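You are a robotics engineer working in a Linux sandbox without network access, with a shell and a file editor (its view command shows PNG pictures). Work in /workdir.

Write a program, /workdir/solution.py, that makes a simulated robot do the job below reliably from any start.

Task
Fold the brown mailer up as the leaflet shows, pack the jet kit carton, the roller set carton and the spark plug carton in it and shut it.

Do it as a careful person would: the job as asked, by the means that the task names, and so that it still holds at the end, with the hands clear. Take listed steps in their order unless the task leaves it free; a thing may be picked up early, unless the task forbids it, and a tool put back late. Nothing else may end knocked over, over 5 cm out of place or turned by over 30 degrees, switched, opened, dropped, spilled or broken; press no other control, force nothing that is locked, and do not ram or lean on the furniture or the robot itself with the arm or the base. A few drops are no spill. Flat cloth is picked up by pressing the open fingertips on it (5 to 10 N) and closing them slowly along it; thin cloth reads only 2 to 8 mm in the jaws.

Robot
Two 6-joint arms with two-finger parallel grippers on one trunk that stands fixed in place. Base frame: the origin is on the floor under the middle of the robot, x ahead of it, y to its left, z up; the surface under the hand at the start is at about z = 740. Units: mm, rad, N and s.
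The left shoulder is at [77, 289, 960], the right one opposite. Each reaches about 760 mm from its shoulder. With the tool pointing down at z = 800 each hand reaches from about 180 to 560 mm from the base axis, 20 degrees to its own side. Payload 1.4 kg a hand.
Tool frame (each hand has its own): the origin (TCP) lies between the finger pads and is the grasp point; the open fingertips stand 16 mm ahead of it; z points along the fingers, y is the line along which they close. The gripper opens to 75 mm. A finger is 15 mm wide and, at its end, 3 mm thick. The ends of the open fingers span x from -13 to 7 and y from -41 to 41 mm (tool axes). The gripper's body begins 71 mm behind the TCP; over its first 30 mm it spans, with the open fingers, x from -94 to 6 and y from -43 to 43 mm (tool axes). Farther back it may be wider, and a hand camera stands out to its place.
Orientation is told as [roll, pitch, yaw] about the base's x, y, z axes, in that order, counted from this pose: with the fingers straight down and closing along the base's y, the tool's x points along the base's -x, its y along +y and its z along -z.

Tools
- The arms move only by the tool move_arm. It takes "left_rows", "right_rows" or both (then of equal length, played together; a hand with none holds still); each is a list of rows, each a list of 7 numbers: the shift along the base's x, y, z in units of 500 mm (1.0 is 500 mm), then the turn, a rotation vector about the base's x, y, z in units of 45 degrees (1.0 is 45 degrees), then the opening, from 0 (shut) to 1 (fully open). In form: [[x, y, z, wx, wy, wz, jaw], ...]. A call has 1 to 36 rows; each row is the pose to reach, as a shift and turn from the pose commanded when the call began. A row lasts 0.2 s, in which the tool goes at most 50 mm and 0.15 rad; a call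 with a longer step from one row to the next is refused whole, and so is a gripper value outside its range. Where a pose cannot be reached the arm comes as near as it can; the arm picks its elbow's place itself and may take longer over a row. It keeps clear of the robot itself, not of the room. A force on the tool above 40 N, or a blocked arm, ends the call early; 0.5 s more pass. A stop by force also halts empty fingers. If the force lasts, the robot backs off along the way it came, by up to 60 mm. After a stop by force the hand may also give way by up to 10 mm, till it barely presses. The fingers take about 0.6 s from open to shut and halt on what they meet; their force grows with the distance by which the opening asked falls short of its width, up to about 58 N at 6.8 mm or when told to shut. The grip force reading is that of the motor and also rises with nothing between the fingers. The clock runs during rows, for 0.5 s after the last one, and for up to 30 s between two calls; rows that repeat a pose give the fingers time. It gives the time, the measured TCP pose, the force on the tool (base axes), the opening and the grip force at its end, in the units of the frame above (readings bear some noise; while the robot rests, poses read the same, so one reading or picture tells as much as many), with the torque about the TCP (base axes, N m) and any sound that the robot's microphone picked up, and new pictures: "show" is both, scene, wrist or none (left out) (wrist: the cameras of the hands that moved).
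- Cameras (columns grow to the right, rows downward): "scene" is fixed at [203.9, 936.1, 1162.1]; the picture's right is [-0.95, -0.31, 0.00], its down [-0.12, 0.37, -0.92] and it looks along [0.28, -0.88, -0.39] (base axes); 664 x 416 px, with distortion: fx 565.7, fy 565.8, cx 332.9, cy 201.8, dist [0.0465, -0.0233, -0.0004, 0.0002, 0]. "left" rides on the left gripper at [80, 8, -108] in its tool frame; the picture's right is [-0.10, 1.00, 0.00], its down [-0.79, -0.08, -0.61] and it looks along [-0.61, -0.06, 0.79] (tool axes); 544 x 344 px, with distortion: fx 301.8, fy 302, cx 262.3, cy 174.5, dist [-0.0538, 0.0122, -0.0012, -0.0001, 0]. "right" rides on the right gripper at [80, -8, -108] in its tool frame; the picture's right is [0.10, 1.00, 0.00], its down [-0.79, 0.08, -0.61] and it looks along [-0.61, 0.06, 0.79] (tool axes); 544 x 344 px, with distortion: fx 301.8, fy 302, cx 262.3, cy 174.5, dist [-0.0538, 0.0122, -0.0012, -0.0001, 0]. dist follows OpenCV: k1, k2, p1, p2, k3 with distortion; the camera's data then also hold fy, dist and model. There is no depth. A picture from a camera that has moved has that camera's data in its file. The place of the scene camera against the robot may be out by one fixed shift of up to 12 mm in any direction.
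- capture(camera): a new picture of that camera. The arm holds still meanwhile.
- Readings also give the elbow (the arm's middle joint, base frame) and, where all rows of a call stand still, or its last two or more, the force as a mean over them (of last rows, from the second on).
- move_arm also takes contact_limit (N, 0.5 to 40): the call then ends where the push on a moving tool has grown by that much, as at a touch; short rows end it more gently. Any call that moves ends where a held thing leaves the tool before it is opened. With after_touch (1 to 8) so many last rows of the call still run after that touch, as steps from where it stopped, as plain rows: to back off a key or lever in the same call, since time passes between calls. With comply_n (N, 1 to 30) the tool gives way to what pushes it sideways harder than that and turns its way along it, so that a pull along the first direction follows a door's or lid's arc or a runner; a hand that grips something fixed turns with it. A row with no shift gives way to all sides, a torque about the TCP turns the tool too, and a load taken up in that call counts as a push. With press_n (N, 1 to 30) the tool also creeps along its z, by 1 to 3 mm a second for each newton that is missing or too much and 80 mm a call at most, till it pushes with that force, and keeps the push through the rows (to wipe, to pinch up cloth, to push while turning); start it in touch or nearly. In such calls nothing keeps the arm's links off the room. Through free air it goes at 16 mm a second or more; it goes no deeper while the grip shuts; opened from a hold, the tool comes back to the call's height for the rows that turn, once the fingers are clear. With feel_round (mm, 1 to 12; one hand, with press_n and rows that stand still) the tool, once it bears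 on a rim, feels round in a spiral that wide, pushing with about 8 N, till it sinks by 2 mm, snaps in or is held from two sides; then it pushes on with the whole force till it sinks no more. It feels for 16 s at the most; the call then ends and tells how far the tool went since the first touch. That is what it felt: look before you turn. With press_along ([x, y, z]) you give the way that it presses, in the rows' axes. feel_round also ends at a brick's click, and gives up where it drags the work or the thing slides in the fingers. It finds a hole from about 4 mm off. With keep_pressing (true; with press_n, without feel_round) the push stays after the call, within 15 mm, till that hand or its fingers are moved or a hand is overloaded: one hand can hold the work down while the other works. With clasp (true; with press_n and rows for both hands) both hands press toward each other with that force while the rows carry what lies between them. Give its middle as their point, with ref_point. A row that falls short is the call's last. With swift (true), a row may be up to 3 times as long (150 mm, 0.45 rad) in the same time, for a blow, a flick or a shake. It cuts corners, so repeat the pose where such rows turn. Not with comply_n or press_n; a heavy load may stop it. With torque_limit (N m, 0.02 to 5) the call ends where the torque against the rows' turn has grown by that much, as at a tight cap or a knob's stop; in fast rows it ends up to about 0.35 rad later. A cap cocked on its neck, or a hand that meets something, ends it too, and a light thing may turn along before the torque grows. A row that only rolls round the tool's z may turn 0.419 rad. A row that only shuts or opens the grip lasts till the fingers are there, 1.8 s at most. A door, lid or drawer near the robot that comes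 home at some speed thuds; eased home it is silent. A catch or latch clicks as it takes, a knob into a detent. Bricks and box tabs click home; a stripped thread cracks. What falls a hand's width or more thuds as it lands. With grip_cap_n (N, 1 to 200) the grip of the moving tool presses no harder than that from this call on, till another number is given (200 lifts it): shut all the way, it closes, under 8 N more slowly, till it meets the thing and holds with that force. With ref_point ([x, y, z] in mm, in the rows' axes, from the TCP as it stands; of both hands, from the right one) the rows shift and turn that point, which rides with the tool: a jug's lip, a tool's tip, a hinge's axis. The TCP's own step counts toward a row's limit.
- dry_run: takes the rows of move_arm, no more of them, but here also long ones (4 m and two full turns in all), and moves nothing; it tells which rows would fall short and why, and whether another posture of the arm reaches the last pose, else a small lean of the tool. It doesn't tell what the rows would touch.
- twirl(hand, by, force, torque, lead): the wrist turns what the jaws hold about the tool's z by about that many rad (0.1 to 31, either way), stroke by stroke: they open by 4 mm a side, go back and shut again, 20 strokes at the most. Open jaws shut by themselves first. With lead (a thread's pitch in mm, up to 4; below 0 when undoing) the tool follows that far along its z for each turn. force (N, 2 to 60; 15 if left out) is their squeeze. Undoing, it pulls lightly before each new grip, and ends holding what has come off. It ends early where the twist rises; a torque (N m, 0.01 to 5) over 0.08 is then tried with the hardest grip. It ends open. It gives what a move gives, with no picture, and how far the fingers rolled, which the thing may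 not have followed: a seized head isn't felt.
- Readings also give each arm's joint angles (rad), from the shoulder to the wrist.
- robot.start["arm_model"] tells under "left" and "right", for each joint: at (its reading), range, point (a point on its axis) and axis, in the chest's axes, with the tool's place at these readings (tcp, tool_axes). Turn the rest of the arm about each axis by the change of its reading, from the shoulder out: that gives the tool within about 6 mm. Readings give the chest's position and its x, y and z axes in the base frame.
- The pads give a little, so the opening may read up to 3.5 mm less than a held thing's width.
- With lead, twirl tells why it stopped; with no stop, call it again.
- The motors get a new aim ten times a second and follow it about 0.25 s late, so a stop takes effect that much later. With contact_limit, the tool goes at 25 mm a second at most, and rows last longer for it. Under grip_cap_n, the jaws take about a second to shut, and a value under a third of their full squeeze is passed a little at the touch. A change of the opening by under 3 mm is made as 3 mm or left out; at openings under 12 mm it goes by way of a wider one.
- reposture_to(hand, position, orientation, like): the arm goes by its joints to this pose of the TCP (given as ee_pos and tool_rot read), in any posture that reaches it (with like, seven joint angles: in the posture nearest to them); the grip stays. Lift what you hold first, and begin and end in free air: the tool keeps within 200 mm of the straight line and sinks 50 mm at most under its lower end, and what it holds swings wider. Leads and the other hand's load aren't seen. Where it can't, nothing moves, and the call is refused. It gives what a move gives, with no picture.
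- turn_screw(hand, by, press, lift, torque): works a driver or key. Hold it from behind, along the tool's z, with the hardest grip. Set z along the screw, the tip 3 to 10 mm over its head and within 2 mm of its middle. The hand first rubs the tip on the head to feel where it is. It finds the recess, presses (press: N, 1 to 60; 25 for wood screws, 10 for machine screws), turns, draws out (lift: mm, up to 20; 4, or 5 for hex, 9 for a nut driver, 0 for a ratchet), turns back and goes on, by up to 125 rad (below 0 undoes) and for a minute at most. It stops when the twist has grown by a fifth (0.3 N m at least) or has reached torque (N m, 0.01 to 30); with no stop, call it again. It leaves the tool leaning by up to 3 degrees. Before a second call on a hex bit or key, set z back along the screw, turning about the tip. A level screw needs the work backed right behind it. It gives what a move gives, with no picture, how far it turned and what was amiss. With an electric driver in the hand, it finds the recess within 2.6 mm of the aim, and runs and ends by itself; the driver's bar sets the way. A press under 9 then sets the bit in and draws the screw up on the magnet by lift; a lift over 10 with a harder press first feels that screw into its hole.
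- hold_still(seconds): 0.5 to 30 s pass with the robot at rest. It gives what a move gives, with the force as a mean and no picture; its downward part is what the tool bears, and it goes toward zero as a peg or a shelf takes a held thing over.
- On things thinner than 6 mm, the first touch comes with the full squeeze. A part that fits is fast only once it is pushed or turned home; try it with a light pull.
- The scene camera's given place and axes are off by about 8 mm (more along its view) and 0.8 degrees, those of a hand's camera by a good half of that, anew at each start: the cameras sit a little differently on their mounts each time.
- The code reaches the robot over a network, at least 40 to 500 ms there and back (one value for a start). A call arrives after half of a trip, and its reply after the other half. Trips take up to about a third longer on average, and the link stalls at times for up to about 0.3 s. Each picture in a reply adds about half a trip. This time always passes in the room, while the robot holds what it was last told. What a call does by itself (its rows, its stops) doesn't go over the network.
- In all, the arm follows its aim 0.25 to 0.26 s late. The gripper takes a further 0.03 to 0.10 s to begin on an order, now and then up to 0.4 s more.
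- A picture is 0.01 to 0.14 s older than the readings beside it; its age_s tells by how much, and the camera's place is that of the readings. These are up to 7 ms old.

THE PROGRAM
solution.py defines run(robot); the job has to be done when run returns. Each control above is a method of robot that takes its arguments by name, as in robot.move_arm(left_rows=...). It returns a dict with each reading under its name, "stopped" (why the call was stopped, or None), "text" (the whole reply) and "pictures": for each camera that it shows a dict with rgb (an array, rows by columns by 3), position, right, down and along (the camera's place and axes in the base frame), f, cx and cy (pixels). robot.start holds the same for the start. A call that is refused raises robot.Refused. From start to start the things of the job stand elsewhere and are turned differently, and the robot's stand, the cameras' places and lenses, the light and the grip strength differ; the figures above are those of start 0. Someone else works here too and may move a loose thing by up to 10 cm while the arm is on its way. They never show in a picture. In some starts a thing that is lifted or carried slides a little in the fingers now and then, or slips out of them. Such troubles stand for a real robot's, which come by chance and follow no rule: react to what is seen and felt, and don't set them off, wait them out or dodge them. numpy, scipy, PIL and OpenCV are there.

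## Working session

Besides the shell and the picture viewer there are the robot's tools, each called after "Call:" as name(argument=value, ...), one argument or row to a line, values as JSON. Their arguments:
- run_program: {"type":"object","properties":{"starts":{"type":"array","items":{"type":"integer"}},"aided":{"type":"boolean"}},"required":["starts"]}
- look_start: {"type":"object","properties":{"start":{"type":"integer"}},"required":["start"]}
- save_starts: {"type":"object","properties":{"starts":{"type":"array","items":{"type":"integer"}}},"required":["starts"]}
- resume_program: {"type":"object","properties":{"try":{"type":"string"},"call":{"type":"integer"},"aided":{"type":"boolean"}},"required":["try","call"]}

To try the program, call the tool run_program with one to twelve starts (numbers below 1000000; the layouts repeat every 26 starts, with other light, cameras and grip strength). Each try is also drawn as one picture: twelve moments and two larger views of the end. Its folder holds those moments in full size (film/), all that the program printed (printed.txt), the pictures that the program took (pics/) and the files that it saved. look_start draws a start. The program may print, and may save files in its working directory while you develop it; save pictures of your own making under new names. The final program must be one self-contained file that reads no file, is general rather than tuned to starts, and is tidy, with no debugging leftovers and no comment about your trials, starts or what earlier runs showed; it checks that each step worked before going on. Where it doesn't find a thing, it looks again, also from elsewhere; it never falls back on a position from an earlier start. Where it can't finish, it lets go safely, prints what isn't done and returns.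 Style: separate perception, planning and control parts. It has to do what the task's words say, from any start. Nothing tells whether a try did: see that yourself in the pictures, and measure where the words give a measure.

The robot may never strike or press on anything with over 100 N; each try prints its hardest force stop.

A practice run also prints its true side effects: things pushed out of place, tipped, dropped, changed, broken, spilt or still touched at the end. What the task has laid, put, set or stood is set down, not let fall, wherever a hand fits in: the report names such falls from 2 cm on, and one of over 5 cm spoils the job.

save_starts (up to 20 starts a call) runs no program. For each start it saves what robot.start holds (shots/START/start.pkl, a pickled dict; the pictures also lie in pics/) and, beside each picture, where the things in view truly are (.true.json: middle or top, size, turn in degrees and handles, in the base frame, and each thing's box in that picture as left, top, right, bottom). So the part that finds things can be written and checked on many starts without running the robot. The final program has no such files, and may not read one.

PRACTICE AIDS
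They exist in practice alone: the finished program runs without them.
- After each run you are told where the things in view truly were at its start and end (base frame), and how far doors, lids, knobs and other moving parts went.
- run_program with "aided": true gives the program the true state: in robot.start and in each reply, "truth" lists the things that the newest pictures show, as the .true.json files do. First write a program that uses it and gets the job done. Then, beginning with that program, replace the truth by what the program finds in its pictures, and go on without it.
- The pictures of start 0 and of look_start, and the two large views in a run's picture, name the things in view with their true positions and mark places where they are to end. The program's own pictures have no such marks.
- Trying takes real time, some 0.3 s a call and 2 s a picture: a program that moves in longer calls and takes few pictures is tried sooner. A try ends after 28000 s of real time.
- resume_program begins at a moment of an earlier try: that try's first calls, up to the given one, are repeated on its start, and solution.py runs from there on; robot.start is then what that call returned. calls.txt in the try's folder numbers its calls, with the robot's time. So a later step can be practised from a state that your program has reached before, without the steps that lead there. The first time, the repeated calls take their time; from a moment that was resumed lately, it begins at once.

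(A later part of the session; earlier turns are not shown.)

```bash
cd /workdir && cat src/85_pack.py src/90_job.py
```

```text
class Packer(Skill):
    """Moves cartons about the table and into the box."""

    GRIP_FORCE = 10
    PITCHES = (30, 35, 25)  # at these a hand fits between the front wall and the raised lid

    def in_box(self, carton):
        u, v, _ = np.abs(unplace(self.world.mailer.pose, place(carton.pose, UP)))
        return u < 61 and v < 100

    def pick_up(self, name, grip):
        """Takes a carton after a last close look at it."""
        scout, motion, carton, hand = self.scout, self.motion, self.world.cartons[name], grip.hand
        way = Way(*grip.on(carton), FULL_GAP, 0 * UP)
        motion.swing({OTHER[hand]: parked(motion.arms[OTHER[hand]])})
        motion.hands[hand].use(FINGERTIP)
        motion.reach({hand: way.backed(30).shifted(0, 0, 70)})
        motion.move({hand: [way.backed(10).shifted(0, 0, 40)]})
        seen = find_carton([scout.capture(hand)], scout.colours, name, carton.floor)
        if seen:
            seen.pose[2] = carton.pose[2] + wrap(seen.pose[2] - carton.pose[2], 180)
        if not seen or np.abs(seen.pose - carton.pose).max() > 20:
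            motion.move({hand: [way.backed(30).shifted(0, 0, 80)]})
            self.world.cartons[name] = seen or scout.search_carton(name)
            raise Trouble(f"the {name} carton has moved")
        self.world.cartons[name] = seen
        way = Way(*grip.on(seen), min(seen.size[1] + 22, FULL_GAP), 0 * UP)
        motion.move({hand: [way.shifted(0, 0, 28), way]}, step=14)
        motion.move({hand: [way.opened(0)] * 4}, grip_cap_n=self.GRIP_FORCE)
        print("grip", name, grip, motion.opening(hand))
        if abs(motion.opening(hand) - seen.size[1]) > 6:
            self.world.missed_grips.append((name, grip))
            raise Trouble(f"the hand missed the {name} carton")

    @contextmanager
    def carrying(self, name, hand):
        """Lifts a gripped carton, watches for its slipping out, and notes where the hand last had it."""
        motion = self.motion
        motion.carrying = True
        try:
            motion.move({hand: [motion.hands[hand].goal.shifted(0, 0, 30)]}, step=15)
            yield
        finally:
            motion.carrying = False
            at, axes = motion.where(hand)[:2]
            pose = np.r_[at[:2], np.degrees(np.arctan2(-axes[0, 1], axes[1, 1]))]
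            self.world.cartons[name] = self.world.cartons[name]._replace(pose=pose)

    def set_aside(self, name, keep_clear):
        """Moves a carton to a free, handy place."""
        scout, motion, carton = self.scout, self.motion, self.world.cartons[name]
        others = [other.footprint() for other in self.world.cartons.values() if other is not carton]
        for cost, grip in easiest_grips(motion.arms, self.world, carton, (30, 15, 45, 0, 55, -15), off_centre=True):
            spot = free_spot(motion.arms, self.world, carton, keep_clear + others, grip)
            if spot and cost < 40:
                break
        else:
            raise Trouble(f"no hand can move the {name} carton to a free place")
        hand, down = grip.hand, Way(*grip.on(spot), 0, 0 * UP)
        self.pick_up(name, grip)
        with self.carrying(name, hand):
            motion.reach({hand: down.shifted(0, 0, 36)})
            motion.move({hand: [down, down.pushing(0, 0, -2)]}, step=8)
        free = down.opened(min(spot.size[1] + 20, FULL_GAP))
        motion.move({hand: [free] * 3 + [free.shifted(0, 0, 30), free.backed(10).shifted(0, 0, 45)]}, grip_cap_n=200)
        self.world.cartons[name] = find_carton([scout.capture(hand)], scout.colours, name) or scout.search_carton(name)

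    def pack(self, name):
        """Sets a carton down in the box and nudges it to its side."""
        cost, grip = easiest_grips(self.motion.arms, self.world, self.world.cartons[name], self.PITCHES)[0]
        if cost > 2.5:
            self.set_aside(name, [footprint(self.world.mailer.pose)])
            _, grip = easiest_grips(self.motion.arms, self.world, self.world.cartons[name], self.PITCHES)[0]
        self.pick_up(name, grip)
        hand = grip.hand
        stance = self.stance(hand)
        width = self.world.cartons[name].size[1]
        slot = -SIGN[hand] * CARTONS[name].slot
        down = Way(vec(3, 36 * slot, CARD + 5), hand_axes(0, -grip.pitch), 0)
        with self.carrying(name, hand):
            stance.reach(down._replace(at=vec(-15, -190, 45)))
            stance.move([down._replace(at=vec(-15, -175, 100)), down.shifted(-8, 0, 92), down.shifted(0, 0, 70)])
            stance.move([down, down.pushing(0, 0, -2)], step=10)
        free = down.opened(width + 8)
        stance.move([free] * 3, grip_cap_n=200)
        if slot:
            free = Way(down.at + vec(0, 19 * slot, 7), rot_x(12 * slot) @ down.axes, free.gap)
            stance.move([free.pushing(0, 0.5 * slot, 0), free.shifted(0, -4 * slot, 0)], step=4)
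            free = free.shifted(0, -4 * slot, 0)
        stance.move([free.shifted(0, -5 * slot, 25), free.shifted(-15, -15 * slot, 110)], step=20)


def toward_lid(angle):
    """The direction of a panel that hangs on the upright back wall, folded by angle in all."""
    return vec(-sind(angle), 0, cosd(angle))


class LidCloser(Skill):
    """Creases the lid's tuck and wings and shuts the lid."""

    LID = 119.5

    def hinge(self, v):
        """A point on the lid's hinge."""
        return on_flap((61.5, v), -FRONT, 73.2, self.angle["back wall"])[0]

    def lid_lean(self):
        return self.angle["lid"] + self.angle["back wall"] - 90

    @staticmethod
    def on_front_wall(gap, height=50):
        return Way(vec(-61.5 - 0.035 * height, 62 + 0.4 * (height - 50), height), hand_axes(-90, 0, 22), gap)

    def grip_front_wall(self, stance):
        stance.reach(hold=self.on_front_wall(38, 125))
        stance.move(hold=[self.on_front_wall(38)], step=20)
        stance.move(hold=[self.on_front_wall(0)] * 4 + [self.on_front_wall(0).pushing(0, 0, -14)])

    def release_front_wall(self, stance):
        stance.move(hold=[self.on_front_wall(0)] + [self.on_front_wall(38)] * 4 + [self.on_front_wall(38, 125)], step=20)
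        stance.move(hold=[self.on_front_wall(38, 150).shifted(-10, 90, 0)])

    def centre_box(self):
        """Slides the box by its front wall to where both hands reach it well."""
        start = self.world.mailer.pose
        end = box_pose(self.world.table, start)
        if (np.abs(end - start) < vec(12, 25, 5)).all():
            return
        self.grip_front_wall(self.stance("right"))
        self.slide_box("left", end)
        self.release_front_wall(self.stance("right"))
        self.scout.look()

    def lid_stance(self):
        """The left hand holds the box, unless its side wall stands beyond the table's edge."""
        supported = self.world.table.depth(place(self.world.mailer.pose, vec(-10, 103, 0))) > 15
        return self.stance("right" if supported else "left")

    @contextmanager
    def held_down(self, stance):
        """Holds the box down by the outer edge of its side wall, out of the lid's way."""
        spot = Way(vec(-10, 103, 74), hand_axes(0, -15, 28), 8)
        stance.reach(hold=spot.shifted(-20, 40, 55))
        stance.move(hold=[spot.shifted(0, 0, 25), spot.shifted(0, 0, 7)], step=10)
        spot = spot.shifted(0, (spot.at - stance.tip(stance.holder))[1], 0)
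        stance.move(hold=[spot, spot.pushing(0, -1.5, -15)], step=4)
        self.check_hold(stance)
        yield
        self.unpress(stance, spot)

    def check_hold(self, stance):
        if np.linalg.norm(self.motion.lag(stance.holder)) > 11:
            raise Trouble("the holding hand has lost the box")

    def crease_tuck(self, top):
        """Grips the tuck and turns it about its crease, leaning the lid back as it goes."""
        stance = self.stance("right")
        start = vec(self.lid_lean(), self.angle["tuck"])

        def on_tuck(lid, tuck, gap=0, force=0.0):
            at = self.hinge(-52) + self.LID * toward_lid(lid) + 30 * toward_lid(lid + tuck)
            return Way(at, rot_y(-lid - tuck) @ hand_axes(90, 0, -45), gap, -force * toward_lid(lid + 90))

        self.grip_front_wall(stance)
        stance.reach(on_tuck(*start, 45).backed(95))
        stance.move([on_tuck(*start, 45)], step=25)
        stance.move([on_tuck(*start)] * 3)
        stance.move([on_tuck(*state, 0, 2.8) for state in np.linspace(start, (-30, top), 24)])
        self.motion.pause(6)
        stance.move([on_tuck(*state) for state in np.linspace((-30, top), (-12, 70), 8)])
        free = on_tuck(-12, 70, 38)
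        stance.move([free] * 4 + [free.backed(100)])
        self.release_front_wall(stance)

    def crease_wing(self, side, top):
        """Swings a wing round the lid's edge with one finger and pinches it against the lid."""
        stance, z = self.stance(side), 124
        hinge = self.hinge(0)
        u = hinge[0] - (z - hinge[2]) * np.tan(np.radians(self.lid_lean()))
        axes = hand_axes(-90, 0, -42)

        def behind(angle):
            along, opening = vec(-sind(angle), -cosd(angle), 0), vec(cosd(angle), -sind(angle), 0)
            turned = rot_z(np.interp(angle, [0, 60], [15, 0])) @ axes
            at = (vec(u - np.interp(angle, [0, 15, 45, 70, 110], [0, 7, 8, 5, 0]), -92.3, z)
                  + np.interp(angle, [45, 90, 135], [46, 43, 38]) * along + np.interp(angle, [45, 90], [6, 2]) * opening)
            gap = np.interp(angle, [0, 90, 135], [20, 65, 40])
            return Way(at + turned[:, 1] * gap / 2, turned, gap,
                       -opening * np.interp(angle, [40, 100, 135], [3.5, 2.5, 1]))

        def astride(gap):
            return Way(vec(u + CARD / 2 - min(gap, 30) / 2, -55, z), axes, gap)

        self.grip_front_wall(stance)
        ready = behind(0).relaxed().shifted(18, 0, 0)
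        stance.reach(ready._replace(at=vec(-10, -200, 140)))
        stance.move([ready.shifted(0, -50, 0), ready])
        for first in (0, 45, 90):
            stance.move([behind(angle) for angle in np.linspace(first, first + 45, 7)], step=8)
        stance.move([astride(gap) for gap in np.linspace(36, 4.6 + 0.6 * (180 - top), 7)])
        self.motion.pause(6)
        free = astride(FULL_GAP)
        stance.move([astride(gap) for gap in (20, 30, 45, 60)] + [free] * 2)
        stance.move([free.shifted(0, -75, 10), free.shifted(-50, -140, 60)], step=20)
        self.release_front_wall(stance)

    def crease_lid(self, top):
        """Bends the lid forward with the fingertips from behind."""
        stance, hinge = self.lid_stance(), self.hinge(-25)

        def behind(angle, force=0.0):
            at = hinge + 102 * toward_lid(angle) - np.interp(angle, [-12, 32], [18, 4]) * toward_lid(angle + 90)
            return Way(at, rot_y(-15) @ hand_axes(90, 0, -30), 0, force * toward_lid(angle + 90))

        start = self.lid_lean()
        ready = behind(start).shifted(10, 0, 0)
        with self.held_down(stance):
            stance.reach(ready.shifted(-50, -130, 30))
            stance.move([ready.shifted(0, -90, 0), ready])
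            stance.sweep([behind(angle, 2.5) for angle in np.linspace(start, top, 12)], limit=3)
            self.motion.pause(4)
            stance.move([behind(angle) for angle in np.linspace(top, 0.3 * top, 6)], step=12)
            stance.move([behind(0.3 * top).shifted(0, -30, 40), behind(0.3 * top).shifted(-40, -130, 40)])

    def shut(self):
        """Leads the tuck down behind the front wall with one finger, then presses the lid with the other."""
        stance, hinge = self.lid_stance(), self.hinge(-25)

        def on_tuck(lid, tuck):
            axes = rot_y(min(-3, 90 - lid - tuck / 2)) @ hand_axes(90, 0, -30)
            tuck_folding, lid_folding = toward_lid(lid + tuck + 90), toward_lid(lid + 90)
            at = hinge + self.LID * toward_lid(lid) + 40 * toward_lid(lid + tuck) - 2 * tuck_folding
            gap = ((at - hinge) @ lid_folding + CARD / 2) / (axes[:, 1] @ lid_folding)
            gap = np.clip(gap + np.interp(40 * toward_lid(lid + tuck) @ axes[:, 2], [8, 24], [22, 4]), 0, FULL_GAP)
            tuck_force = 4 * np.clip((tuck - 59) / 42, 0, 1)
            lid_force = max(0, 170 - tuck_force * (40 + self.LID * cosd(tuck))) / 85 * (lid > 10)
            return Way(at - axes[:, 1] * gap / 2, axes, gap, tuck_force * tuck_folding + lid_force * lid_folding)

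        def on_lid(lid, force):
            axes = rot_y(-12) @ hand_axes(90, 0, -30)
            return Way(hinge + radius * toward_lid(lid) + axes[:, 1] * 32, axes, 64, force * toward_lid(lid + 90))

        states = [(self.lid_lean(), self.angle["tuck"])]
        states += [state for state in ((12, 85), (30, 100), (48, 112), (62, 112), (72, 106))
                   if state[0] > min(states[0][0] + 5, 60)]
        path = [on_tuck(*state) for a, b in zip(states, states[1:]) for state in np.linspace(a, b, 7)[1:]]
        radius = np.linalg.norm(path[-1].at - path[-1].axes[:, 1] * path[-1].gap / 2 - hinge)
        ready = on_tuck(*states[0]).relaxed().opened(64)
        with self.held_down(stance):
            stance.reach(ready.shifted(-20, -110, 40))
            stance.move([ready.shifted(0, -70, 40), ready.shifted(0, 0, 30)])
            stance.sweep(path, stride=2, tolerance=14)
            self.check_hold(stance)
            stance.sweep([on_lid(lid, 2.5) for lid in np.linspace(72, 88, 6)], stride=1, tolerance=16)
            stance.move([on_lid(90, 4)] * 3 + [on_lid(90, 8)] * 2, step=6)
            self.motion.pause(6)
            stance.move([on_lid(90, 0), on_lid(90, 0).shifted(-20, -40, 110)], step=10)


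# ======================================================================================================
# The job
# ======================================================================================================

class Job:
    """Runs the skills in their order, looks at what each one did, and repeats it where it fell short."""

    SET_PER_DEGREE = 0.6  # the share of a bend that a crease keeps

    def __init__(self, robot):
        self.world = World()
        self.motion = Motion(robot, self.world)
        self.scout = Scout(self.motion)
        self.walls, self.packer, self.lid = (skill(self.motion, self.scout)
                                             for skill in (WallFolder, Packer, LidCloser))

    @property
    def angle(self):
        return self.world.mailer.angle

    def steps(self):
        return [("find the mailer and the cartons", self.scout.survey),
                ("bring the blank within reach", self.position_blank),
                ("fold up the front wall", self.fold_front_wall),
                *[(f"fold in the {side} back ear", partial(self.fold_back_ear, side)) for side in HANDS],
                *[(f"fold in the {side} front ear", partial(self.fold_front_ear, side)) for side in HANDS],
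                ("fold up the back wall", self.walls.raise_back_wall),
                *[(f"roll the {side} side wall", partial(self.fold_side_wall, side)) for side in HANDS[::-1]],
                *[(f"pack the {name} carton", partial(self.pack, name)) for name in CARTONS],
                ("fold the tuck", self.fold_tuck),
                *[(f"fold the {side} wing", partial(self.fold_wing, side)) for side in HANDS],
                ("crease the lid", self.fold_lid),
                ("shut the lid", self.shut_lid)]

    def position_blank(self):
        scout = self.scout
        target = working_pose(self.world.table, self.world.cartons.values())
        area = swept_area(self.world.mailer.pose, target)
        room = self.world.table.distances(area)
        for name in CARTONS:
            if self.world.table.read(room, self.world.cartons[name].footprint()).min() < 12:
                self.packer.set_aside(name, area)
        for _ in range(6):
            if (np.abs(target - self.world.mailer.pose) < vec(7, 25, 4)).all():
                break
            before = self.world.mailer.pose
            self.walls.slide_blank(target)
            scout.look()
            if (np.abs(before - self.world.mailer.pose) < vec(3, 6, 1)).all():
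                break
        scout.calibrate(8)

    def crease(self, panel, bend, tops, rests, moved=()):
        """Bends a panel over, farther each time, until it comes to rest in the wanted range."""
        top, most = tops
        for _ in range(3):
            before = self.angle[panel]
            if before >= rests[0]:
                return
            bend(top)
            self.angle[panel] = np.mean(rests)
            self.scout.look((panel, *moved))
            if self.angle[panel] > rests[0] - 25:
                top = min(most, top + (np.mean(rests) - self.angle[panel]) / self.SET_PER_DEGREE)
        if self.angle[panel] < rests[0] - 12:
            raise Trouble(f"the {panel} does not stay folded")

    def fold_front_wall(self):
        if self.angle["front wall"] < 25:
            self.walls.start_front_wall()
            self.angle.update({"front wall": 50.0, "back wall": 13.0})
            self.world.mailer.tilt = 13.0
            self.scout.look(("tilt", "back wall", "front wall"))
        if self.angle["front wall"] < 25:
            raise Trouble("no finger gets under the front wall")
        self.crease("front wall", self.walls.crease_front_wall, (148, 160), (80, 92),
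                    ("left front ear", "right front ear"))

    def fold_back_ear(self, side):
        self.crease(f"{side} back ear", partial(self.walls.crease_back_ear, side), (160, 172), (80, 98))

    def fold_front_ear(self, side):
        self.crease(f"{side} front ear", partial(self.walls.crease_front_ear, side), (150, 165), (78, 96),
                    ("front wall",))

    def fold_side_wall(self, side):
        walls, panels = self.walls, [f"{side} {part}" for part in ("outer wall", "wall top", "inner wall")]
        if side == "left":
            walls.grip_side_wall("right")
        elif self.motion.opening("left") > 10:
            walls.raise_back_wall()
        if self.angle[panels[0]] < 14:
            walls.start_side_wall(side)
            self.angle[panels[0]] = 23.0
            self.scout.look(panels[:1], hands=(side,))
        if self.angle[panels[0]] < 14:
            raise Trouble(f"no finger gets under the {side} side wall")
        for _ in range(3):
            if walls.roll_side_wall(side, creased=self.angle[panels[1]] + self.angle[panels[2]] > 40):
                break
            self.angle.update(zip(panels, (52.0, 48.0, 65.0)))
            self.scout.look(panels, hands=(side,))
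        else:
            raise Trouble(f"the {side} side wall does not lock")
        self.angle.update(zip(panels, (90.0, 82.0, 98.0)))
        walls.let_go(OTHER[side])
        self.scout.look(("back wall",))

    def pack(self, name):
        if not any(map(self.packer.in_box, self.world.cartons.values())):
            self.lid.centre_box()
        if not self.packer.in_box(self.world.cartons[name]):
            self.packer.pack(name)
        carton = find_packed(self.scout.look(), self.scout.colours, name, self.world.mailer.pose)
        self.world.cartons[name] = carton = carton or self.scout.search_carton(name)
        print("packed", unplace(self.world.mailer.pose, place(carton.pose, UP)), carton)
        if not self.packer.in_box(carton):
            raise Trouble(f"the {name} carton is not in the mailer")

    def fold_tuck(self):
        self.lid.centre_box()
        self.crease("tuck", self.lid.crease_tuck, (116, 130), (48, 70), ("lid",))

    def fold_wing(self, side):
        self.lid.centre_box()
        self.crease(f"{side} wing", partial(self.lid.crease_wing, side), (163, 174), (88, 102), ("lid",))

    def fold_lid(self):
        self.lid.centre_box()
        self.crease("lid", self.lid.crease_lid, (38, 55), (9, 23), ("tuck",))

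    def shut_lid(self):
        self.lid.shut()
        self.angle.update(lid=90.0, tuck=90.0)
        self.scout.look(("lid", "tuck"))
        if self.angle["lid"] + self.angle["back wall"] < 174:
            raise Trouble("the lid does not stay shut")

    def attempt(self, step, tries=6):
        """Runs a step.  After a mishap the hands let go, the mailer is looked for anew and the step starts over."""
        for count in range(1, tries + 1):
            try:
                if count > 1 and self.world.table:
                    self.scout.look(MailerFit.NAMES)
                return step()
            except Trouble as trouble:
                print("RETRY", trouble)
                self.motion.withdraw()
                if count == tries:
                    raise


def run(robot):
    job = Job(robot)
    steps = job.steps()
    for done, (_, step) in enumerate(steps):
        try:
            job.attempt(step)
        except Trouble as trouble:
            print(f"Stopped: {trouble}.  Not done: {'; '.join(name for name, _ in steps[done:])}.")
            return
    job.scout.park()
```

```bash
cd /workdir && cat src/60_control.py src/70_look.py
```

```text
# ======================================================================================================
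# Control
# ======================================================================================================

class Way(namedtuple("Way", "at axes gap push", defaults=[(0.0, 0.0, 0.0)])):
    """A pose of a hand's working point, the gap of its jaws and the force that it is to exert."""

    def shifted(self, *shift):
        return self._replace(at=vec(*shift) + self.at)

    def backed(self, distance):
        return self.shifted(*-distance * self.axes[:, 2])

    def opened(self, gap):
        return self._replace(gap=gap)

    def pushing(self, *force):
        return self._replace(push=vec(*force))

    def relaxed(self):
        return self.pushing(0, 0, 0)


class Hand:
    """What one arm was last told."""

    def __init__(self, arm, reading):
        self.arm = arm
        self.point = FINGERTIP
        self.commanded = arm.read_pose(reading)
        self.aim = arm.joints(reading)
        self.goal = self.way_at(self.aim, min(reading[arm.name + "_opening"], FULL_GAP))
        self.last_row = (self.aim, self.goal.gap)

    def way_at(self, q, gap):
        position, tool = self.arm.forward(q)
        return Way(position + tool @ self.point, tool, gap, np.zeros(3))

    def use(self, point):
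        self.goal = self.goal._replace(at=self.goal.at + self.goal.axes @ (point - self.point))
        self.point = point

    def follow(self, ways, step):
        """Joint aims along straight lines; the soft joints are wound up to give the push."""
        rows = []
        q = self.aim
        for way in ways:
            last, self.goal = self.goal, way
            shift, turn, gain = way.at - last.at, rotvec(way.axes @ last.axes.T), way.push - last.push
            lengths = np.linalg.norm([shift / step, turn / 0.12, gain / 3.0], axis=1)
            count = max(1, int(np.ceil(lengths.max())))
            for share in np.arange(1, count + 1) / count:
                at = last.at + share * shift
                q, self.miss = self.arm.inverse(at, rot(share * turn) @ last.axes, self.point, q)
                _, _, points, axes = self.arm.chain(q)
                windup = np.cross(axes, at - points) @ (last.push + share * gain) / Arm.STIFFNESS
                rows.append((q + windup, way.gap))
        self.aim = q
        return rows

    def swing(self, path, gap):
        """Joint aims along a path of joint angles."""
        self.aim, self.goal = path[-1], self.way_at(path[-1], gap)
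        return [(q, gap) for q in path]

    def resynchronise(self, reading):
        position, tool = self.arm.read_pose(reading)
        astray = (np.linalg.norm(position - self.commanded[0]) > 7
                  or np.linalg.norm(rotvec(tool @ self.commanded[1].T)) > 0.035)
        if astray:
            self.commanded = position, tool
        return astray

    def fall_short(self, reading, distance):
        """Takes the commanded pose back toward the measured one."""
        (position, tool), (told, told_tool) = self.arm.read_pose(reading), self.commanded
        share = min(1.0, (distance + 1) / (np.linalg.norm(position - told) + 1))
        self.commanded = told + share * (position - told), rot(share * rotvec(tool @ told_tool.T)) @ told_tool

    def command(self, row):
        return (*self.arm.nominal.forward(self.arm.readings(row[0])), row[1])


class Motion:
    """Moves the true fingertips of both hands."""

    def __init__(self, robot, world):
        self.robot, self.world = robot, world
        self.reading = robot.start
        self.arms = {name: Arm(robot.start, name) for name in HANDS}
        self.hands = {name: Hand(self.arms[name], robot.start) for name in HANDS}
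        self.sounds = ""
        self.carrying = False

    def joints(self, name):
        return self.arms[name].joints(self.reading)

    def opening(self, name):
        return self.reading[name + "_opening"]

    def where(self, name):
        return self.hands[name].way_at(self.joints(name), self.opening(name))

    def capture(self, camera):
        self.reading = {**self.reading, **self.robot.capture(camera=camera)}
        return self.reading

    def move(self, ways, step=35.0, **options):
        self.play({name: self.hands[name].follow(ways[name], step) for name in ways if ways[name]}, **options)

    def swing(self, joints, gaps=None, **options):
        """Moves through free air, and corrects the commanded pose if the hand shows it to be wrong."""
        for _ in range(2):
            start = np.array([hand.aim for hand in self.hands.values()])
            end = np.array([joints.get(name, q) for name, q in zip(HANDS, start)])
            stops = [start, self.world.route(list(self.arms.values()), start, end), end]
            path = np.concatenate([np.linspace(a, b, 2 + int(np.abs(b - a).max() / 0.09))[1:]
                                   for a, b in zip(stops, stops[1:])])
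            self.play({name: self.hands[name].swing(path[:, HANDS.index(name)], gaps[name] if gaps else FULL_GAP)
                       for name in joints}, **options)
            if not [name for name in joints if self.hands[name].resynchronise(self.reading)]:
                return

    def reach(self, ways, **options):
        self.swing({name: self.arms[name].posture(way.at, way.axes, self.hands[name].point)[0]
                    for name, way in ways.items()}, {name: way.gap for name, way in ways.items()}, **options)

    def lag(self, name):
        return self.hands[name].goal.at - self.where(name).at

    def sweep(self, paths, stride=3, limit=6.0, tolerance=np.inf):
        """Follows paths against a resistance, adding force up to a limit for as long as a fingertip lags."""
        extra = dict.fromkeys(paths, np.zeros(3))
        for i in range(0, max(map(len, paths.values())), stride):
            for skipped in (0, -1, -1):
                self.move({name: [way.pushing(*(extra[name] + way.push)) for way in path[i:i + stride][skipped:]]
                           for name, path in paths.items()}, step=8)
                for name in paths:
                    wanted = extra[name] + 0.15 * self.lag(name)
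                    extra[name] = unit(wanted) * min(limit, np.linalg.norm(wanted))
                lag = max(np.linalg.norm(self.lag(name)) for name in paths)
                if lag < 5:
                    break
            if lag > tolerance:
                raise Trouble("something is in the finger's way")

    def pause(self, seconds):
        self.reading = self.robot.hold_still(seconds=seconds)

    def play(self, plans, **options):
        """Runs joint aims of one or both hands together.

        A call also ends where a fold gives way in the jaws or a row falls a little short.  The robot then
        forgets what it was told, so both hands are told again and the remaining rows follow."""
        queue = [{} for _ in range(max(map(len, plans.values())))]
        for name, rows in plans.items():
            hand = self.hands[name]
            hand.last_row = rows[-1]
            for i, entry in enumerate(queue):
                entry[name] = hand.command(rows[min(i, len(rows) - 1)])
        shortfalls = 0
        for _ in range(60):
            queue = self.subdivide(queue)
            done, short = self.send(queue[:36], options)
            queue = queue[done:]
            stop = self.reading["stopped"]
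            shortfalls += short > 0
            if stop and (self.carrying or "left the tool" not in stop) or short > 40 or shortfalls > 12:
                self.accept_pose()
                raise Trouble(stop or "a pose is out of reach")
            if stop:
                resting = {name: hand.command(hand.last_row) for name, hand in self.hands.items()}
                for name in resting.keys() - plans.keys():
                    self.send(self.subdivide([{name: resting[name]}]), {})
                queue = queue or [{name: resting[name] for name in plans}]
            if not queue:
                return
        raise Trouble("the arms keep stopping")

    def subdivide(self, queue):
        """Splits rows that are longer than the robot allows."""
        rows = []
        last = {name: self.hands[name].commanded for name in queue[0]}
        for row in queue:
            steps = {name: (row[name][0] - last[name][0], rotvec(row[name][1] @ last[name][1].T)) for name in row}
            count = 1 + int(max(max(np.linalg.norm(shift) / 48, np.linalg.norm(turn) / 0.145)
                                for shift, turn in steps.values()))
            for share in np.arange(1, count + 1) / count:
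                rows.append({name: (last[name][0] + share * shift, rot(share * turn) @ last[name][1], row[name][2])
                             for name, (shift, turn) in steps.items()})
            last = row
        return rows

    def send(self, rows, options):
        """One call of the robot; returns how many rows it ran and how far the last fell short."""
        arguments = dict(options)
        for name in rows[0]:
            position, tool = self.hands[name].commanded
            arguments[name + "_rows"] = [
                np.r_[(row[name][0] - position) / 500, rotvec(row[name][1] @ tool.T) / (np.pi / 4),
                      np.clip(row[name][2] / FULL_GAP, 0, 1)].tolist() for row in rows]
        try:
            self.reading = reading = self.robot.move_arm(**arguments)
        except self.robot.Refused as refusal:
            raise Trouble(str(refusal)) from refusal
        self.sounds += str(reading.get("heard") or "")
        shortfalls = {name: (int(row), float(miss)) for name, row, miss in re.findall(
            r"(left|right) hand out of reach.*?\(row (\d+).*?short by ([\d.]+)", reading["text"])}
        ends = [row for row, _ in shortfalls.values()] + re.findall(r"row (\d+)", reading["stopped"] or "")[:1]
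        done = min([len(rows), *map(int, ends)])
        for name, hand in self.hands.items():
            if reading["stopped"]:
                hand.commanded = hand.arm.read_pose(reading)
            elif name in rows[0]:
                hand.commanded = rows[done - 1][name][:2]
                if name in shortfalls:
                    hand.fall_short(reading, shortfalls[name][1])
        return done, max([0.0] + [miss + 0.1 for _, miss in shortfalls.values()])

    def accept_pose(self):
        """Takes the present pose of both hands as their goal."""
        for name, hand in self.hands.items():
            hand.aim = self.joints(name)
            hand.goal = hand.way_at(hand.aim, hand.goal.gap)
            hand.last_row = (hand.aim, hand.goal.gap)

    def withdraw(self):
        """Sets down what is carried, lets go of everything and lifts the hands."""
        self.accept_pose()
        for name, hand in self.hands.items():
            hand.use(FINGERTIP)
            with suppress(Trouble):
                while (hand.goal.gap == 0 and self.opening(name) > 15 and hand.goal.at[2] > TABLE + 8
                       and self.lag(name)[2] > -7):
                    self.move({name: [hand.goal.shifted(0, 0, -6)]})
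                self.move({name: [self.where(name).opened(self.opening(name) + 16)] * 3}, grip_cap_n=200)
        for name, hand in self.hands.items():
            height = hand.goal.at[2] - TABLE
            clear = hand.goal.backed(35 if height < 90 else 70).shifted(0, 0, max(0, 100 - height))
            if height < 100 or self.world.clearances(hand.arm, hand.aim, self.world.obstacles())[2] < 15:
                with suppress(Trouble):
                    self.move({name: [clear]}, 15)

class Stance:
    """Ways in the mailer's frame, written for a working right hand and mirrored for a working left one."""

    def __init__(self, motion, pose, worker):
        self.motion, self.pose = motion, np.array(pose)
        self.worker, self.holder = worker, OTHER[worker]
        self.mirror = np.diag([1.0, -SIGN[worker], 1.0])
        for hand in motion.hands.values():
            hand.use(FINGERTIP)

    def work_with(self, sideways):
        """Puts the working point beside the middle of the fingertips."""
        self.motion.hands[self.worker].use(self.mirror @ (FINGERTIP + vec(0, sideways, 0)))

    def to_base(self, way):
        turn = rot_z(self.pose[2]) @ self.mirror
        return Way(place(self.pose, self.mirror @ way.at), turn @ way.axes @ self.mirror, way.gap, turn @ way.push)

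    def from_base(self, way):
        back = self.mirror @ rot_z(-self.pose[2])
        return Way(self.mirror @ unplace(self.pose, way.at), back @ way.axes @ self.mirror, way.gap, back @ way.push)

    def tip(self, name):
        return self.from_base(self.motion.where(name)).at

    def move(self, work=(), hold=(), step=35.0, **options):
        self.motion.move({self.worker: [self.to_base(way) for way in work],
                          self.holder: [self.to_base(way) for way in hold]}, step, **options)

    def reach(self, work=None, hold=None, **options):
        ways = {self.worker: work, self.holder: hold}
        self.motion.reach({name: self.to_base(way) for name, way in ways.items() if way}, **options)

    def sweep(self, path, **options):
        self.motion.sweep({self.worker: [self.to_base(way) for way in path]}, **options)

    def follow_holder(self):
        """Allows for the way that the gripping hand has taken the mailer off its place."""
        self.pose[:2] -= self.motion.lag(self.holder)[:2]


# ======================================================================================================
# Skills
# ======================================================================================================

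class Scout:
    """Takes the pictures and keeps what they show."""

    def __init__(self, motion):
        self.motion, self.arms, self.world = motion, motion.arms, motion.world
        self.scene_camera = nominal_camera(motion.reading["pictures"]["scene"])
        self.colours, self.fingertips = {}, {}
        self.rounds, self.round_poses = [], []

    def capture(self, camera):
        return View(camera, self.motion.capture(camera)).register(self.arms, self.scene_camera)

    def park(self):
        self.motion.swing({name: parked(arm) for name, arm in self.arms.items()})

    def views_from(self, eye, target, hands=HANDS):
        """Pictures by the hands from eye toward target (mailer's frame, mirrored for the right hand)."""
        ends = np.array([eye, target], float)
        joints = {name: parked(arm) if name in hands else self.motion.joints(name) for name, arm in self.arms.items()}
        for name in hands:
            eye, target = place(self.world.mailer.pose, ends * [1, SIGN[name], 1])
            other = OTHER[name]
            joints[name] = aim_camera(self.arms[name], self.world, eye, target, (self.arms[other], joints[other]))
        self.motion.swing({name: joints[name] for name in hands})
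        return [self.capture(name) for name in hands]

    def survey(self):
        """Finds the flat blank, the cartons and the table."""
        views = [self.capture(camera) for camera in CAMERAS]
        self.park()
        views += [self.capture(camera) for camera in CAMERAS]
        for reach in (450, 650, None):
            pose, area = search_blank(views, (400, 0), 400, np.arange(-180, 180, 4), 8.0)
            if area > 30000:
                break
            if reach is None:
                raise Trouble("the mailer is nowhere to be seen")
            views += [self.view_of(name, vec(reach, 150 * SIGN[name], TABLE)) for name in HANDS]
            self.park()
        self.world.mailer = Mailer(pose)
        views = self.calibrate(7)
        for eye, target in (((40, 130, 330), (300, 100, 0)), ((-30, 230, 330), (120, 380, 0)),
                            ((-110, 230, 330), (-80, 380, 0))):
            views += self.views_from(eye, target)
        for name in HANDS:
            self.colours[name] = table_colour([view for view in views if view.camera == name], self.world.mailer.pose)
        found = {name: find_carton(views, self.colours, name) for name in CARTONS}
        self.world.cartons = {name: carton for name, carton in found.items() if carton}
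        self.map_table(views)
        self.world.cartons = {name: found[name] or self.search_carton(name) for name in CARTONS}
        self.map_table(views)

    def map_table(self, views):
        footprints = [carton.footprint() for carton in self.world.cartons.values()]
        self.world.table = TableMap(views, self.colours, footprints + [footprint(self.world.mailer.pose)])

    def calibrate(self, count):
        """Looks at the flat blank from all sides and calibrates arms and cameras on its outline."""
        pose, views = self.world.mailer.pose, []
        self.park()
        scene = self.capture("scene")
        for name, arm in self.arms.items():
            for q in calibration_tour(arm, self.arms[OTHER[name]], pose, count):
                with suppress(Trouble):
                    self.motion.swing({name: q})
                views.append(self.capture(name))
        guesses = [search_blank([view], pose, 70, pose[2] + np.arange(-15, 16, 3), 6.0)[0] for view in views]
        for reaches in ((18, 12, 8, 5, 3, 2), (6, 3, 2)):
            sightings = [sight_blank(view, guess, reaches) for view, guess in zip(views, guesses)]
            rounds = self.rounds + [[sighting for sighting in sightings if sighting]]
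            poses, self.miss = calibrate(self.arms, rounds, self.round_poses + [pose], self.fingertips)
            pose, guesses = poses[-1], [poses[-1]] * len(views)
            for name, arm in self.arms.items():
                own = [view.register(self.arms, None) for view in views if view.camera == name]
                self.fingertips[name] = max(sight_fingertips(arm, own), self.fingertips.get(name, []), key=len)
        if min(sum(s.view.camera == name for s in rounds[-1]) for name in HANDS) < 3:
            raise Trouble("the cameras do not see the blank well enough")
        self.rounds, self.round_poses, self.world.mailer.pose = rounds, poses, pose
        self.motion.accept_pose()
        guess = search_blank([scene], pose, 90, pose[2] + np.arange(-6, 7, 3), 6.0)[0]
        sighting = sight_blank(scene, guess, (10, 6, 4, 3, 2))
        if sighting:
            self.scene_camera = place(pose, sighting.eye), rot_z(pose[2]) @ sighting.axes
            self.colours["scene"] = table_colour([scene.register(self.arms, self.scene_camera)], pose)
        return views

    def view_of(self, name, target):
        arm, other = self.arms[name], self.arms[OTHER[name]]
        reach = (target - arm.points[0]) * [1, 1, 0]
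        eye = target - np.clip(np.linalg.norm(reach) - 300, -60, 130) * unit(reach) + 330 * UP
        self.motion.swing({name: aim_camera(arm, self.world, eye, target, (other, parked(other))),
                           other.name: parked(other)})
        return self.capture(name)

    def search_carton(self, name):
        """Looks where a carton was last seen, where the scene camera sees its colour, and all over the table."""
        table = self.world.table
        hints = [self.world.cartons[name].pose[:2]] if name in self.world.cartons else []
        if "scene" in self.colours:
            view = self.capture("scene")
            hints += [blob.centre for blob in carton_blobs(view, view.hidden, self.colours["scene"], name)]
        spots = [vec(x, side * y) for side in (1, -1) for x, y in ((450, 280), (320, 400), (100, 520), (600, 200))]
        spots.sort(key=lambda spot: np.linalg.norm(spot - hints[0]) if hints else 0)
        targets = [target for target in at_height(hints + spots, TABLE)
                   if table.depth(target) > -40 and table.read(table.room, target) > 0]
        for target in targets:
            hand = "left" if unplace(self.world.mailer.pose, target)[1] > 0 else "right"
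            carton = find_carton([self.view_of(hand, target)], self.colours, name)
            if carton:
                return carton
        raise Trouble(f"the {name} carton is nowhere to be seen")

    def look(self, moved=(), hands=HANDS):
        """Measures the mailer afresh, if need be from elsewhere.  Moved names the folds that may have changed."""
        for detour in ((0, 0, 0), (0, 0, 0), (40, 70, 30), (-30, -40, 40)):
            before = self.world.mailer
            eye, target = (((-170, 190, 370), (10, 30, 90)) if before.angle["back wall"] > 50 else
                           ((-130, 170, 340), (20, 30, 0)))
            views = self.views_from(vec(*eye) + detour, target, hands)
            scene = [self.capture("scene")] if "scene" in self.colours else []
            if self.measure(views + scene, moved) and np.abs(self.world.mailer.pose - before.pose).max() < 50:
                return views
        raise Trouble("the mailer cannot be made out")

    def measure(self, views, moved):
        """Fits the mailer to the views, and tells whether they bear the fit out."""
        mailer, agreement = fit_mailer(views, self.world.mailer, moved)
        print("agreement", round(agreement, 2))
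        if agreement > 0.4:
            self.world.mailer = mailer
        return agreement > 0.68
```

```bash
cd /workdir && cat ed.py && cat mockall.sh && cat harness.py | head -120 && cat mv.py && cat tmp/sol_logged.py
```

```text
def sub(f,a,b,n=1):
    import glob
    f=glob.glob(f'/workdir/src/{f}*')[0] if f[:2].isdigit() else f
    s=open(f).read(); assert a in s,(f,a); assert n==0 or s.count(a)==1,('ambiguous',f,a); open(f,'w').write(s.replace(a,b))
def cut(f,a,b,new):
    """replace from the start of a up to (not including) b"""
    import glob
    f=glob.glob(f'/workdir/src/{f}*')[0] if f[:2].isdigit() else f
    s=open(f).read(); i=s.index(a); j=s.index(b,i+1) if b else len(s); open(f,'w').write(s[:i]+new+s[j:])
set -f; python3 build.py; for n in "$@"; do echo $n; done | xargs -P2 -I{} sh -c 'python3 mock.py {} > tmp/mock{}.txt 2>&1'; for n in "$@"; do echo "== $n $(grep '^cal' tmp/m$n/detail.txt | tail -1 | cut -d']' -f1| cut -c5-) g$(grep -c '^grip' tmp/m$n/detail.txt)" $(cat tmp/mock$n.txt | grep -v "^t \|${SKIP:-xxx}" | cut -c1-200); done | cut -c1-500
"""dev wrapper: logging of calls, views and truth; aided measuring; resuming"""
import sys,pickle,time,traceback,resource,os,glob,copy
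os.environ['OPENBLAS_NUM_THREADS']='1'
import numpy as np, main as M
np.set_printoptions(precision=1,suppress=True,linewidth=200)
SHORT={n:''.join(w[0] for w in n.split()) for n in M.PANELS}
def say(*a):
    with open('detail.txt','a') as f: print(*a,file=f)
M.print=say
class Spy:
    def __init__(s,robot):
        s.robot=robot; s.start=robot.start; s.Refused=robot.Refused; s.calls=0; s.truth={}; s.last=robot.start; s.note(robot.start)
    def note(s,r):
        for t in r.get('truth') or []: s.truth[t['name'].replace('brown mailer ','').replace('lid wing','wing').replace(' flap','')]=dict(t,call=s.calls)
    def __getattr__(s,n):
        if n.startswith('__'): raise AttributeError(n)
        def f(**k):
            r=getattr(s.robot,n)(**k); s.calls+=1; s.note(r); s.last=r
            for l in r['text'].split('\n'):
                if n=='move_arm' and l and not l.startswith(('stops so far','left_','right_','chest','time','left joints','right joints')): say(' >',s.calls,where(),l.replace('approached as far as the arm can','')[:150])
            return r
        return f
def where():
    st=[f for f in traceback.extract_stack() if f.filename.endswith('main.py') and f.name not in('play','send','move','swing','reach','sweep','press','unpress')]
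    return f'{st[-1].name}:{st[-1].lineno}' if st else ''
LOG=dict(moves=[]); OPT=dict(aided=False)
def patch(cls,name):
    def deco(f):
        old=getattr(cls,name,None); setattr(cls,name,lambda *a,**k:f(old,*a,**k))
    return deco
def slim(r): return {k:v for k,v in r.items() if k not in('pictures','text','truth','arm_model')}
M.View.__getstate__=lambda s:{k:v for k,v in s.__dict__.items() if not(isinstance(v,np.ndarray) and v.size>1000)}
M.Motion.__getstate__=lambda s:{k:v for k,v in s.__dict__.items() if k not in('robot','reading')}
@patch(M.Motion,'play')
def _(old,s,plans,**k):
    try: old(s,plans,**k)
    finally: LOG['moves'].append(dict(call=s.robot.calls,at=where(),r=slim(s.reading),A={n:t['now'] for n,t in s.robot.truth.items() if 'now' in t and t['call']==s.robot.calls},things={n:t for n,t in s.robot.truth.items() if 'tilt' in t and t['call']==s.robot.calls},goal={h:tuple(s.hands[h].goal) for h in M.HANDS},true={h:tuple(s.where(h)) for h in M.HANDS}))
@patch(M.Scout,'capture')
def _(old,s,cam):
    v=old(s,cam); spy=s.motion.robot; pic=dict(spy.last['pictures'][cam]); pic['rgb']=M.cv2.imencode('.png',pic['rgb'])[1]; v.call=spy.calls
    with open('views.pkl','ab') as f: pickle.dump(dict(call=spy.calls,cam=cam,pic=pic,eye=v.eye,axes=v.axes,r=slim(v.reading),truth=dict(spy.truth),tag=OPT.get('step')),f)
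    return v
def true_mailer(T):
    m=M.Mailer([*T['brown mailer']['centre'][:2],M.wrap(T['brown mailer']['yaw']+90)]); m.tilt=float(T['brown mailer']['tilt']); c=T['brown mailer']['call']
    for n in M.PANELS:
        if n in T: m.angle[n]=T[n]['now']
    N=[n for n in M.PANELS if n in T and T[n]['call']>=c-3]
    def res(x):
        m.pose,m.tilt=x[:3],x[3]; F=m.frames()
        return np.concatenate([F[n][0]@M.vec(*pivot(n),1.5)+F[n][1]-T[n]['pivot'] for n in N]+[(x-x0)*[1,1,1,1]])
    x0=np.r_[m.pose,m.tilt]; res(M.least_squares(res,x0,loss='soft_l1').x); return m
def pivot(n):
    u,v=M.PANELS[n].pivot
    return {'front ear':-98.5,'back ear':98.5,'wing':192}.get(n.split(' ',1)[-1],u),v
def mapped(T,anchor):
    m=true_mailer(T); t,c=anchor; m.pose=np.r_[M.place(c,M.unplace(t,np.r_[m.pose[:2],740]))[:2],m.pose[2]+c[2]-t[2]]; return m
@patch(M.Scout,'calibrate')
def _(old,s,*a):
    r=old(s,*a); T=s.motion.robot.truth
    if T: s.anchor=(true_mailer(T).pose,s.world.mailer.pose.copy())
    say('cal',s.world.mailer.pose,s.anchor[0] if T else '','miss %.2f'%s.miss,[len(x) for x in s.rounds],{h:len(f) for h,f in s.fingertips.items()}); return r
def brief(m): return '(%.0f %.0f %.1f t%.0f) '%(*m.pose,m.tilt)+' '.join('%s%.0f'%(SHORT[n],a) for n,a in m.angle.items() if abs(a)>1.5)
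@patch(M.Scout,'measure')
def _(old,s,views,moved,*a,**k):
    T=s.motion.robot.truth; prior=copy.deepcopy(s.world.mailer); true=mapped(T,s.anchor) if T else None; r=True
    try:
        if OPT['aided']: s.world.mailer=copy.deepcopy(true)
        else: r=old(s,views,moved,*a,**k)
    finally:
        LOG.setdefault('looks',[]).append(dict(calls=[v.call for v in views],prior=prior,moved=moved,true=true,got=copy.deepcopy(s.world.mailer),step=OPT.get('step')))
        say(' look',s.motion.robot.calls,brief(s.world.mailer))
        if true and not OPT['aided']: say('   err',s.world.mailer.pose-true.pose,'t%.0f'%(s.world.mailer.tilt-true.tilt),*['%s%+.0f'%(SHORT[n],s.world.mailer.angle[n]-a) for n,a in true.angle.items() if abs(s.world.mailer.angle[n]-a)>3])
    return r
def drive(robot,aided=False,upto=99,resume=None,after=None,before=None):
    spy=Spy(robot); OPT['aided']=aided; first=0; job=None; i=0; name=''
    try:
        if resume:
            for f in glob.glob(f'/workdir/runs/{resume}*/states.pkl'):
                for st in pickle.load(open(f,'rb')):
                    if abs(st['time']-robot.start['time'])<1.5 and np.abs(np.array(st['pos'])-robot.start['left_ee_pos']).max()<1: found=st
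            job=pickle.loads(found['job']); first=found['next']; spy.calls=found['call']; spy.truth={**found['truth'],**spy.truth}; job.motion.robot=spy; job.motion.reading=robot.start
        else: job=M.Job(spy)
        states=[]; OPT['job']=job
        if before: before(job)
        for i,(name,step) in list(enumerate(job.steps()))[first:upto]:
            OPT['step']=name; say('#',i,name,'call',spy.calls,'t',spy.last.get('time')); job.attempt(step)
            LOG.update(arms=job.scout.arms,scene=job.scout.scene_camera,colours=job.scout.colours)
            states.append(dict(time=job.motion.reading['time'],pos=job.motion.reading['left_ee_pos'],call=spy.calls,next=i+1,truth=dict(spy.truth),job=pickle.dumps(job))); pickle.dump(states,open('states.pkl','wb'))
        if after: after(job)
        elif upto==99: job.scout.park()
        print('ALL DONE')
    except M.Trouble as e: print('TROUBLE',i,name,e); say(traceback.format_exc())
    except Exception: print('ERROR',i,name,traceback.format_exc()[-300:]); say(traceback.format_exc())
    if job: LOG.update(arms=job.scout.arms,scene=job.scout.scene_camera,colours=job.scout.colours)
    pickle.dump(LOG,open('log.pkl','wb'))
    print('t',spy.last.get('time'),'calls',spy.calls,'cpu',round(time.process_time()),'MB',resource.getrusage(0).ru_maxrss//1024)
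"""python3 mv.py RUN first last [panels] : moves in the mailer's frame: tip (lag) opening force"""
from tools import *
import harness as H
run=runs(sys.argv[1])[0]; L=log(run); a,b=map(int,sys.argv[2:4]); N=sys.argv[4].split(',') if len(sys.argv)>4 else []
hands=[h for h in HANDS if len(sys.argv)<6 or h[0] in sys.argv[5]]; f=lambda x:','.join('%d'%round(y) for y in x)
for m in L['moves']:
    if a<=m['call']<=b:
        K=[k for k in L['looks'] if k['calls'][-1]<m['call']]; pose=K[-1]['got'].pose if K else L['looks'][0]['prior'].pose; R=rot_z(pose[2]); t=m['things'].get('brown mailer')
        print(m['call'],m['at'].split(':')[-1],f([*t['centre'][:2],t['yaw']+90,t['tilt']]) if t else '',*['%s%.0f'%(H.SHORT[n],x) for n,x in m['A'].items() if H.SHORT[n] in N],
          *[f"|{f(unplace(pose,m['true'][h][0]))} ({f((m['true'][h][0]-m['goal'][h][0])@R)}) o{m['r'][h+'_opening']:.0f} F{f(np.array(m['r'][h+'_ft_force'])@R)}" for h in hands],m['r'].get('heard') or '')
import sys; sys.path.insert(0,"/workdir")
from harness import *
def run(robot): drive(robot,aided=False)
```

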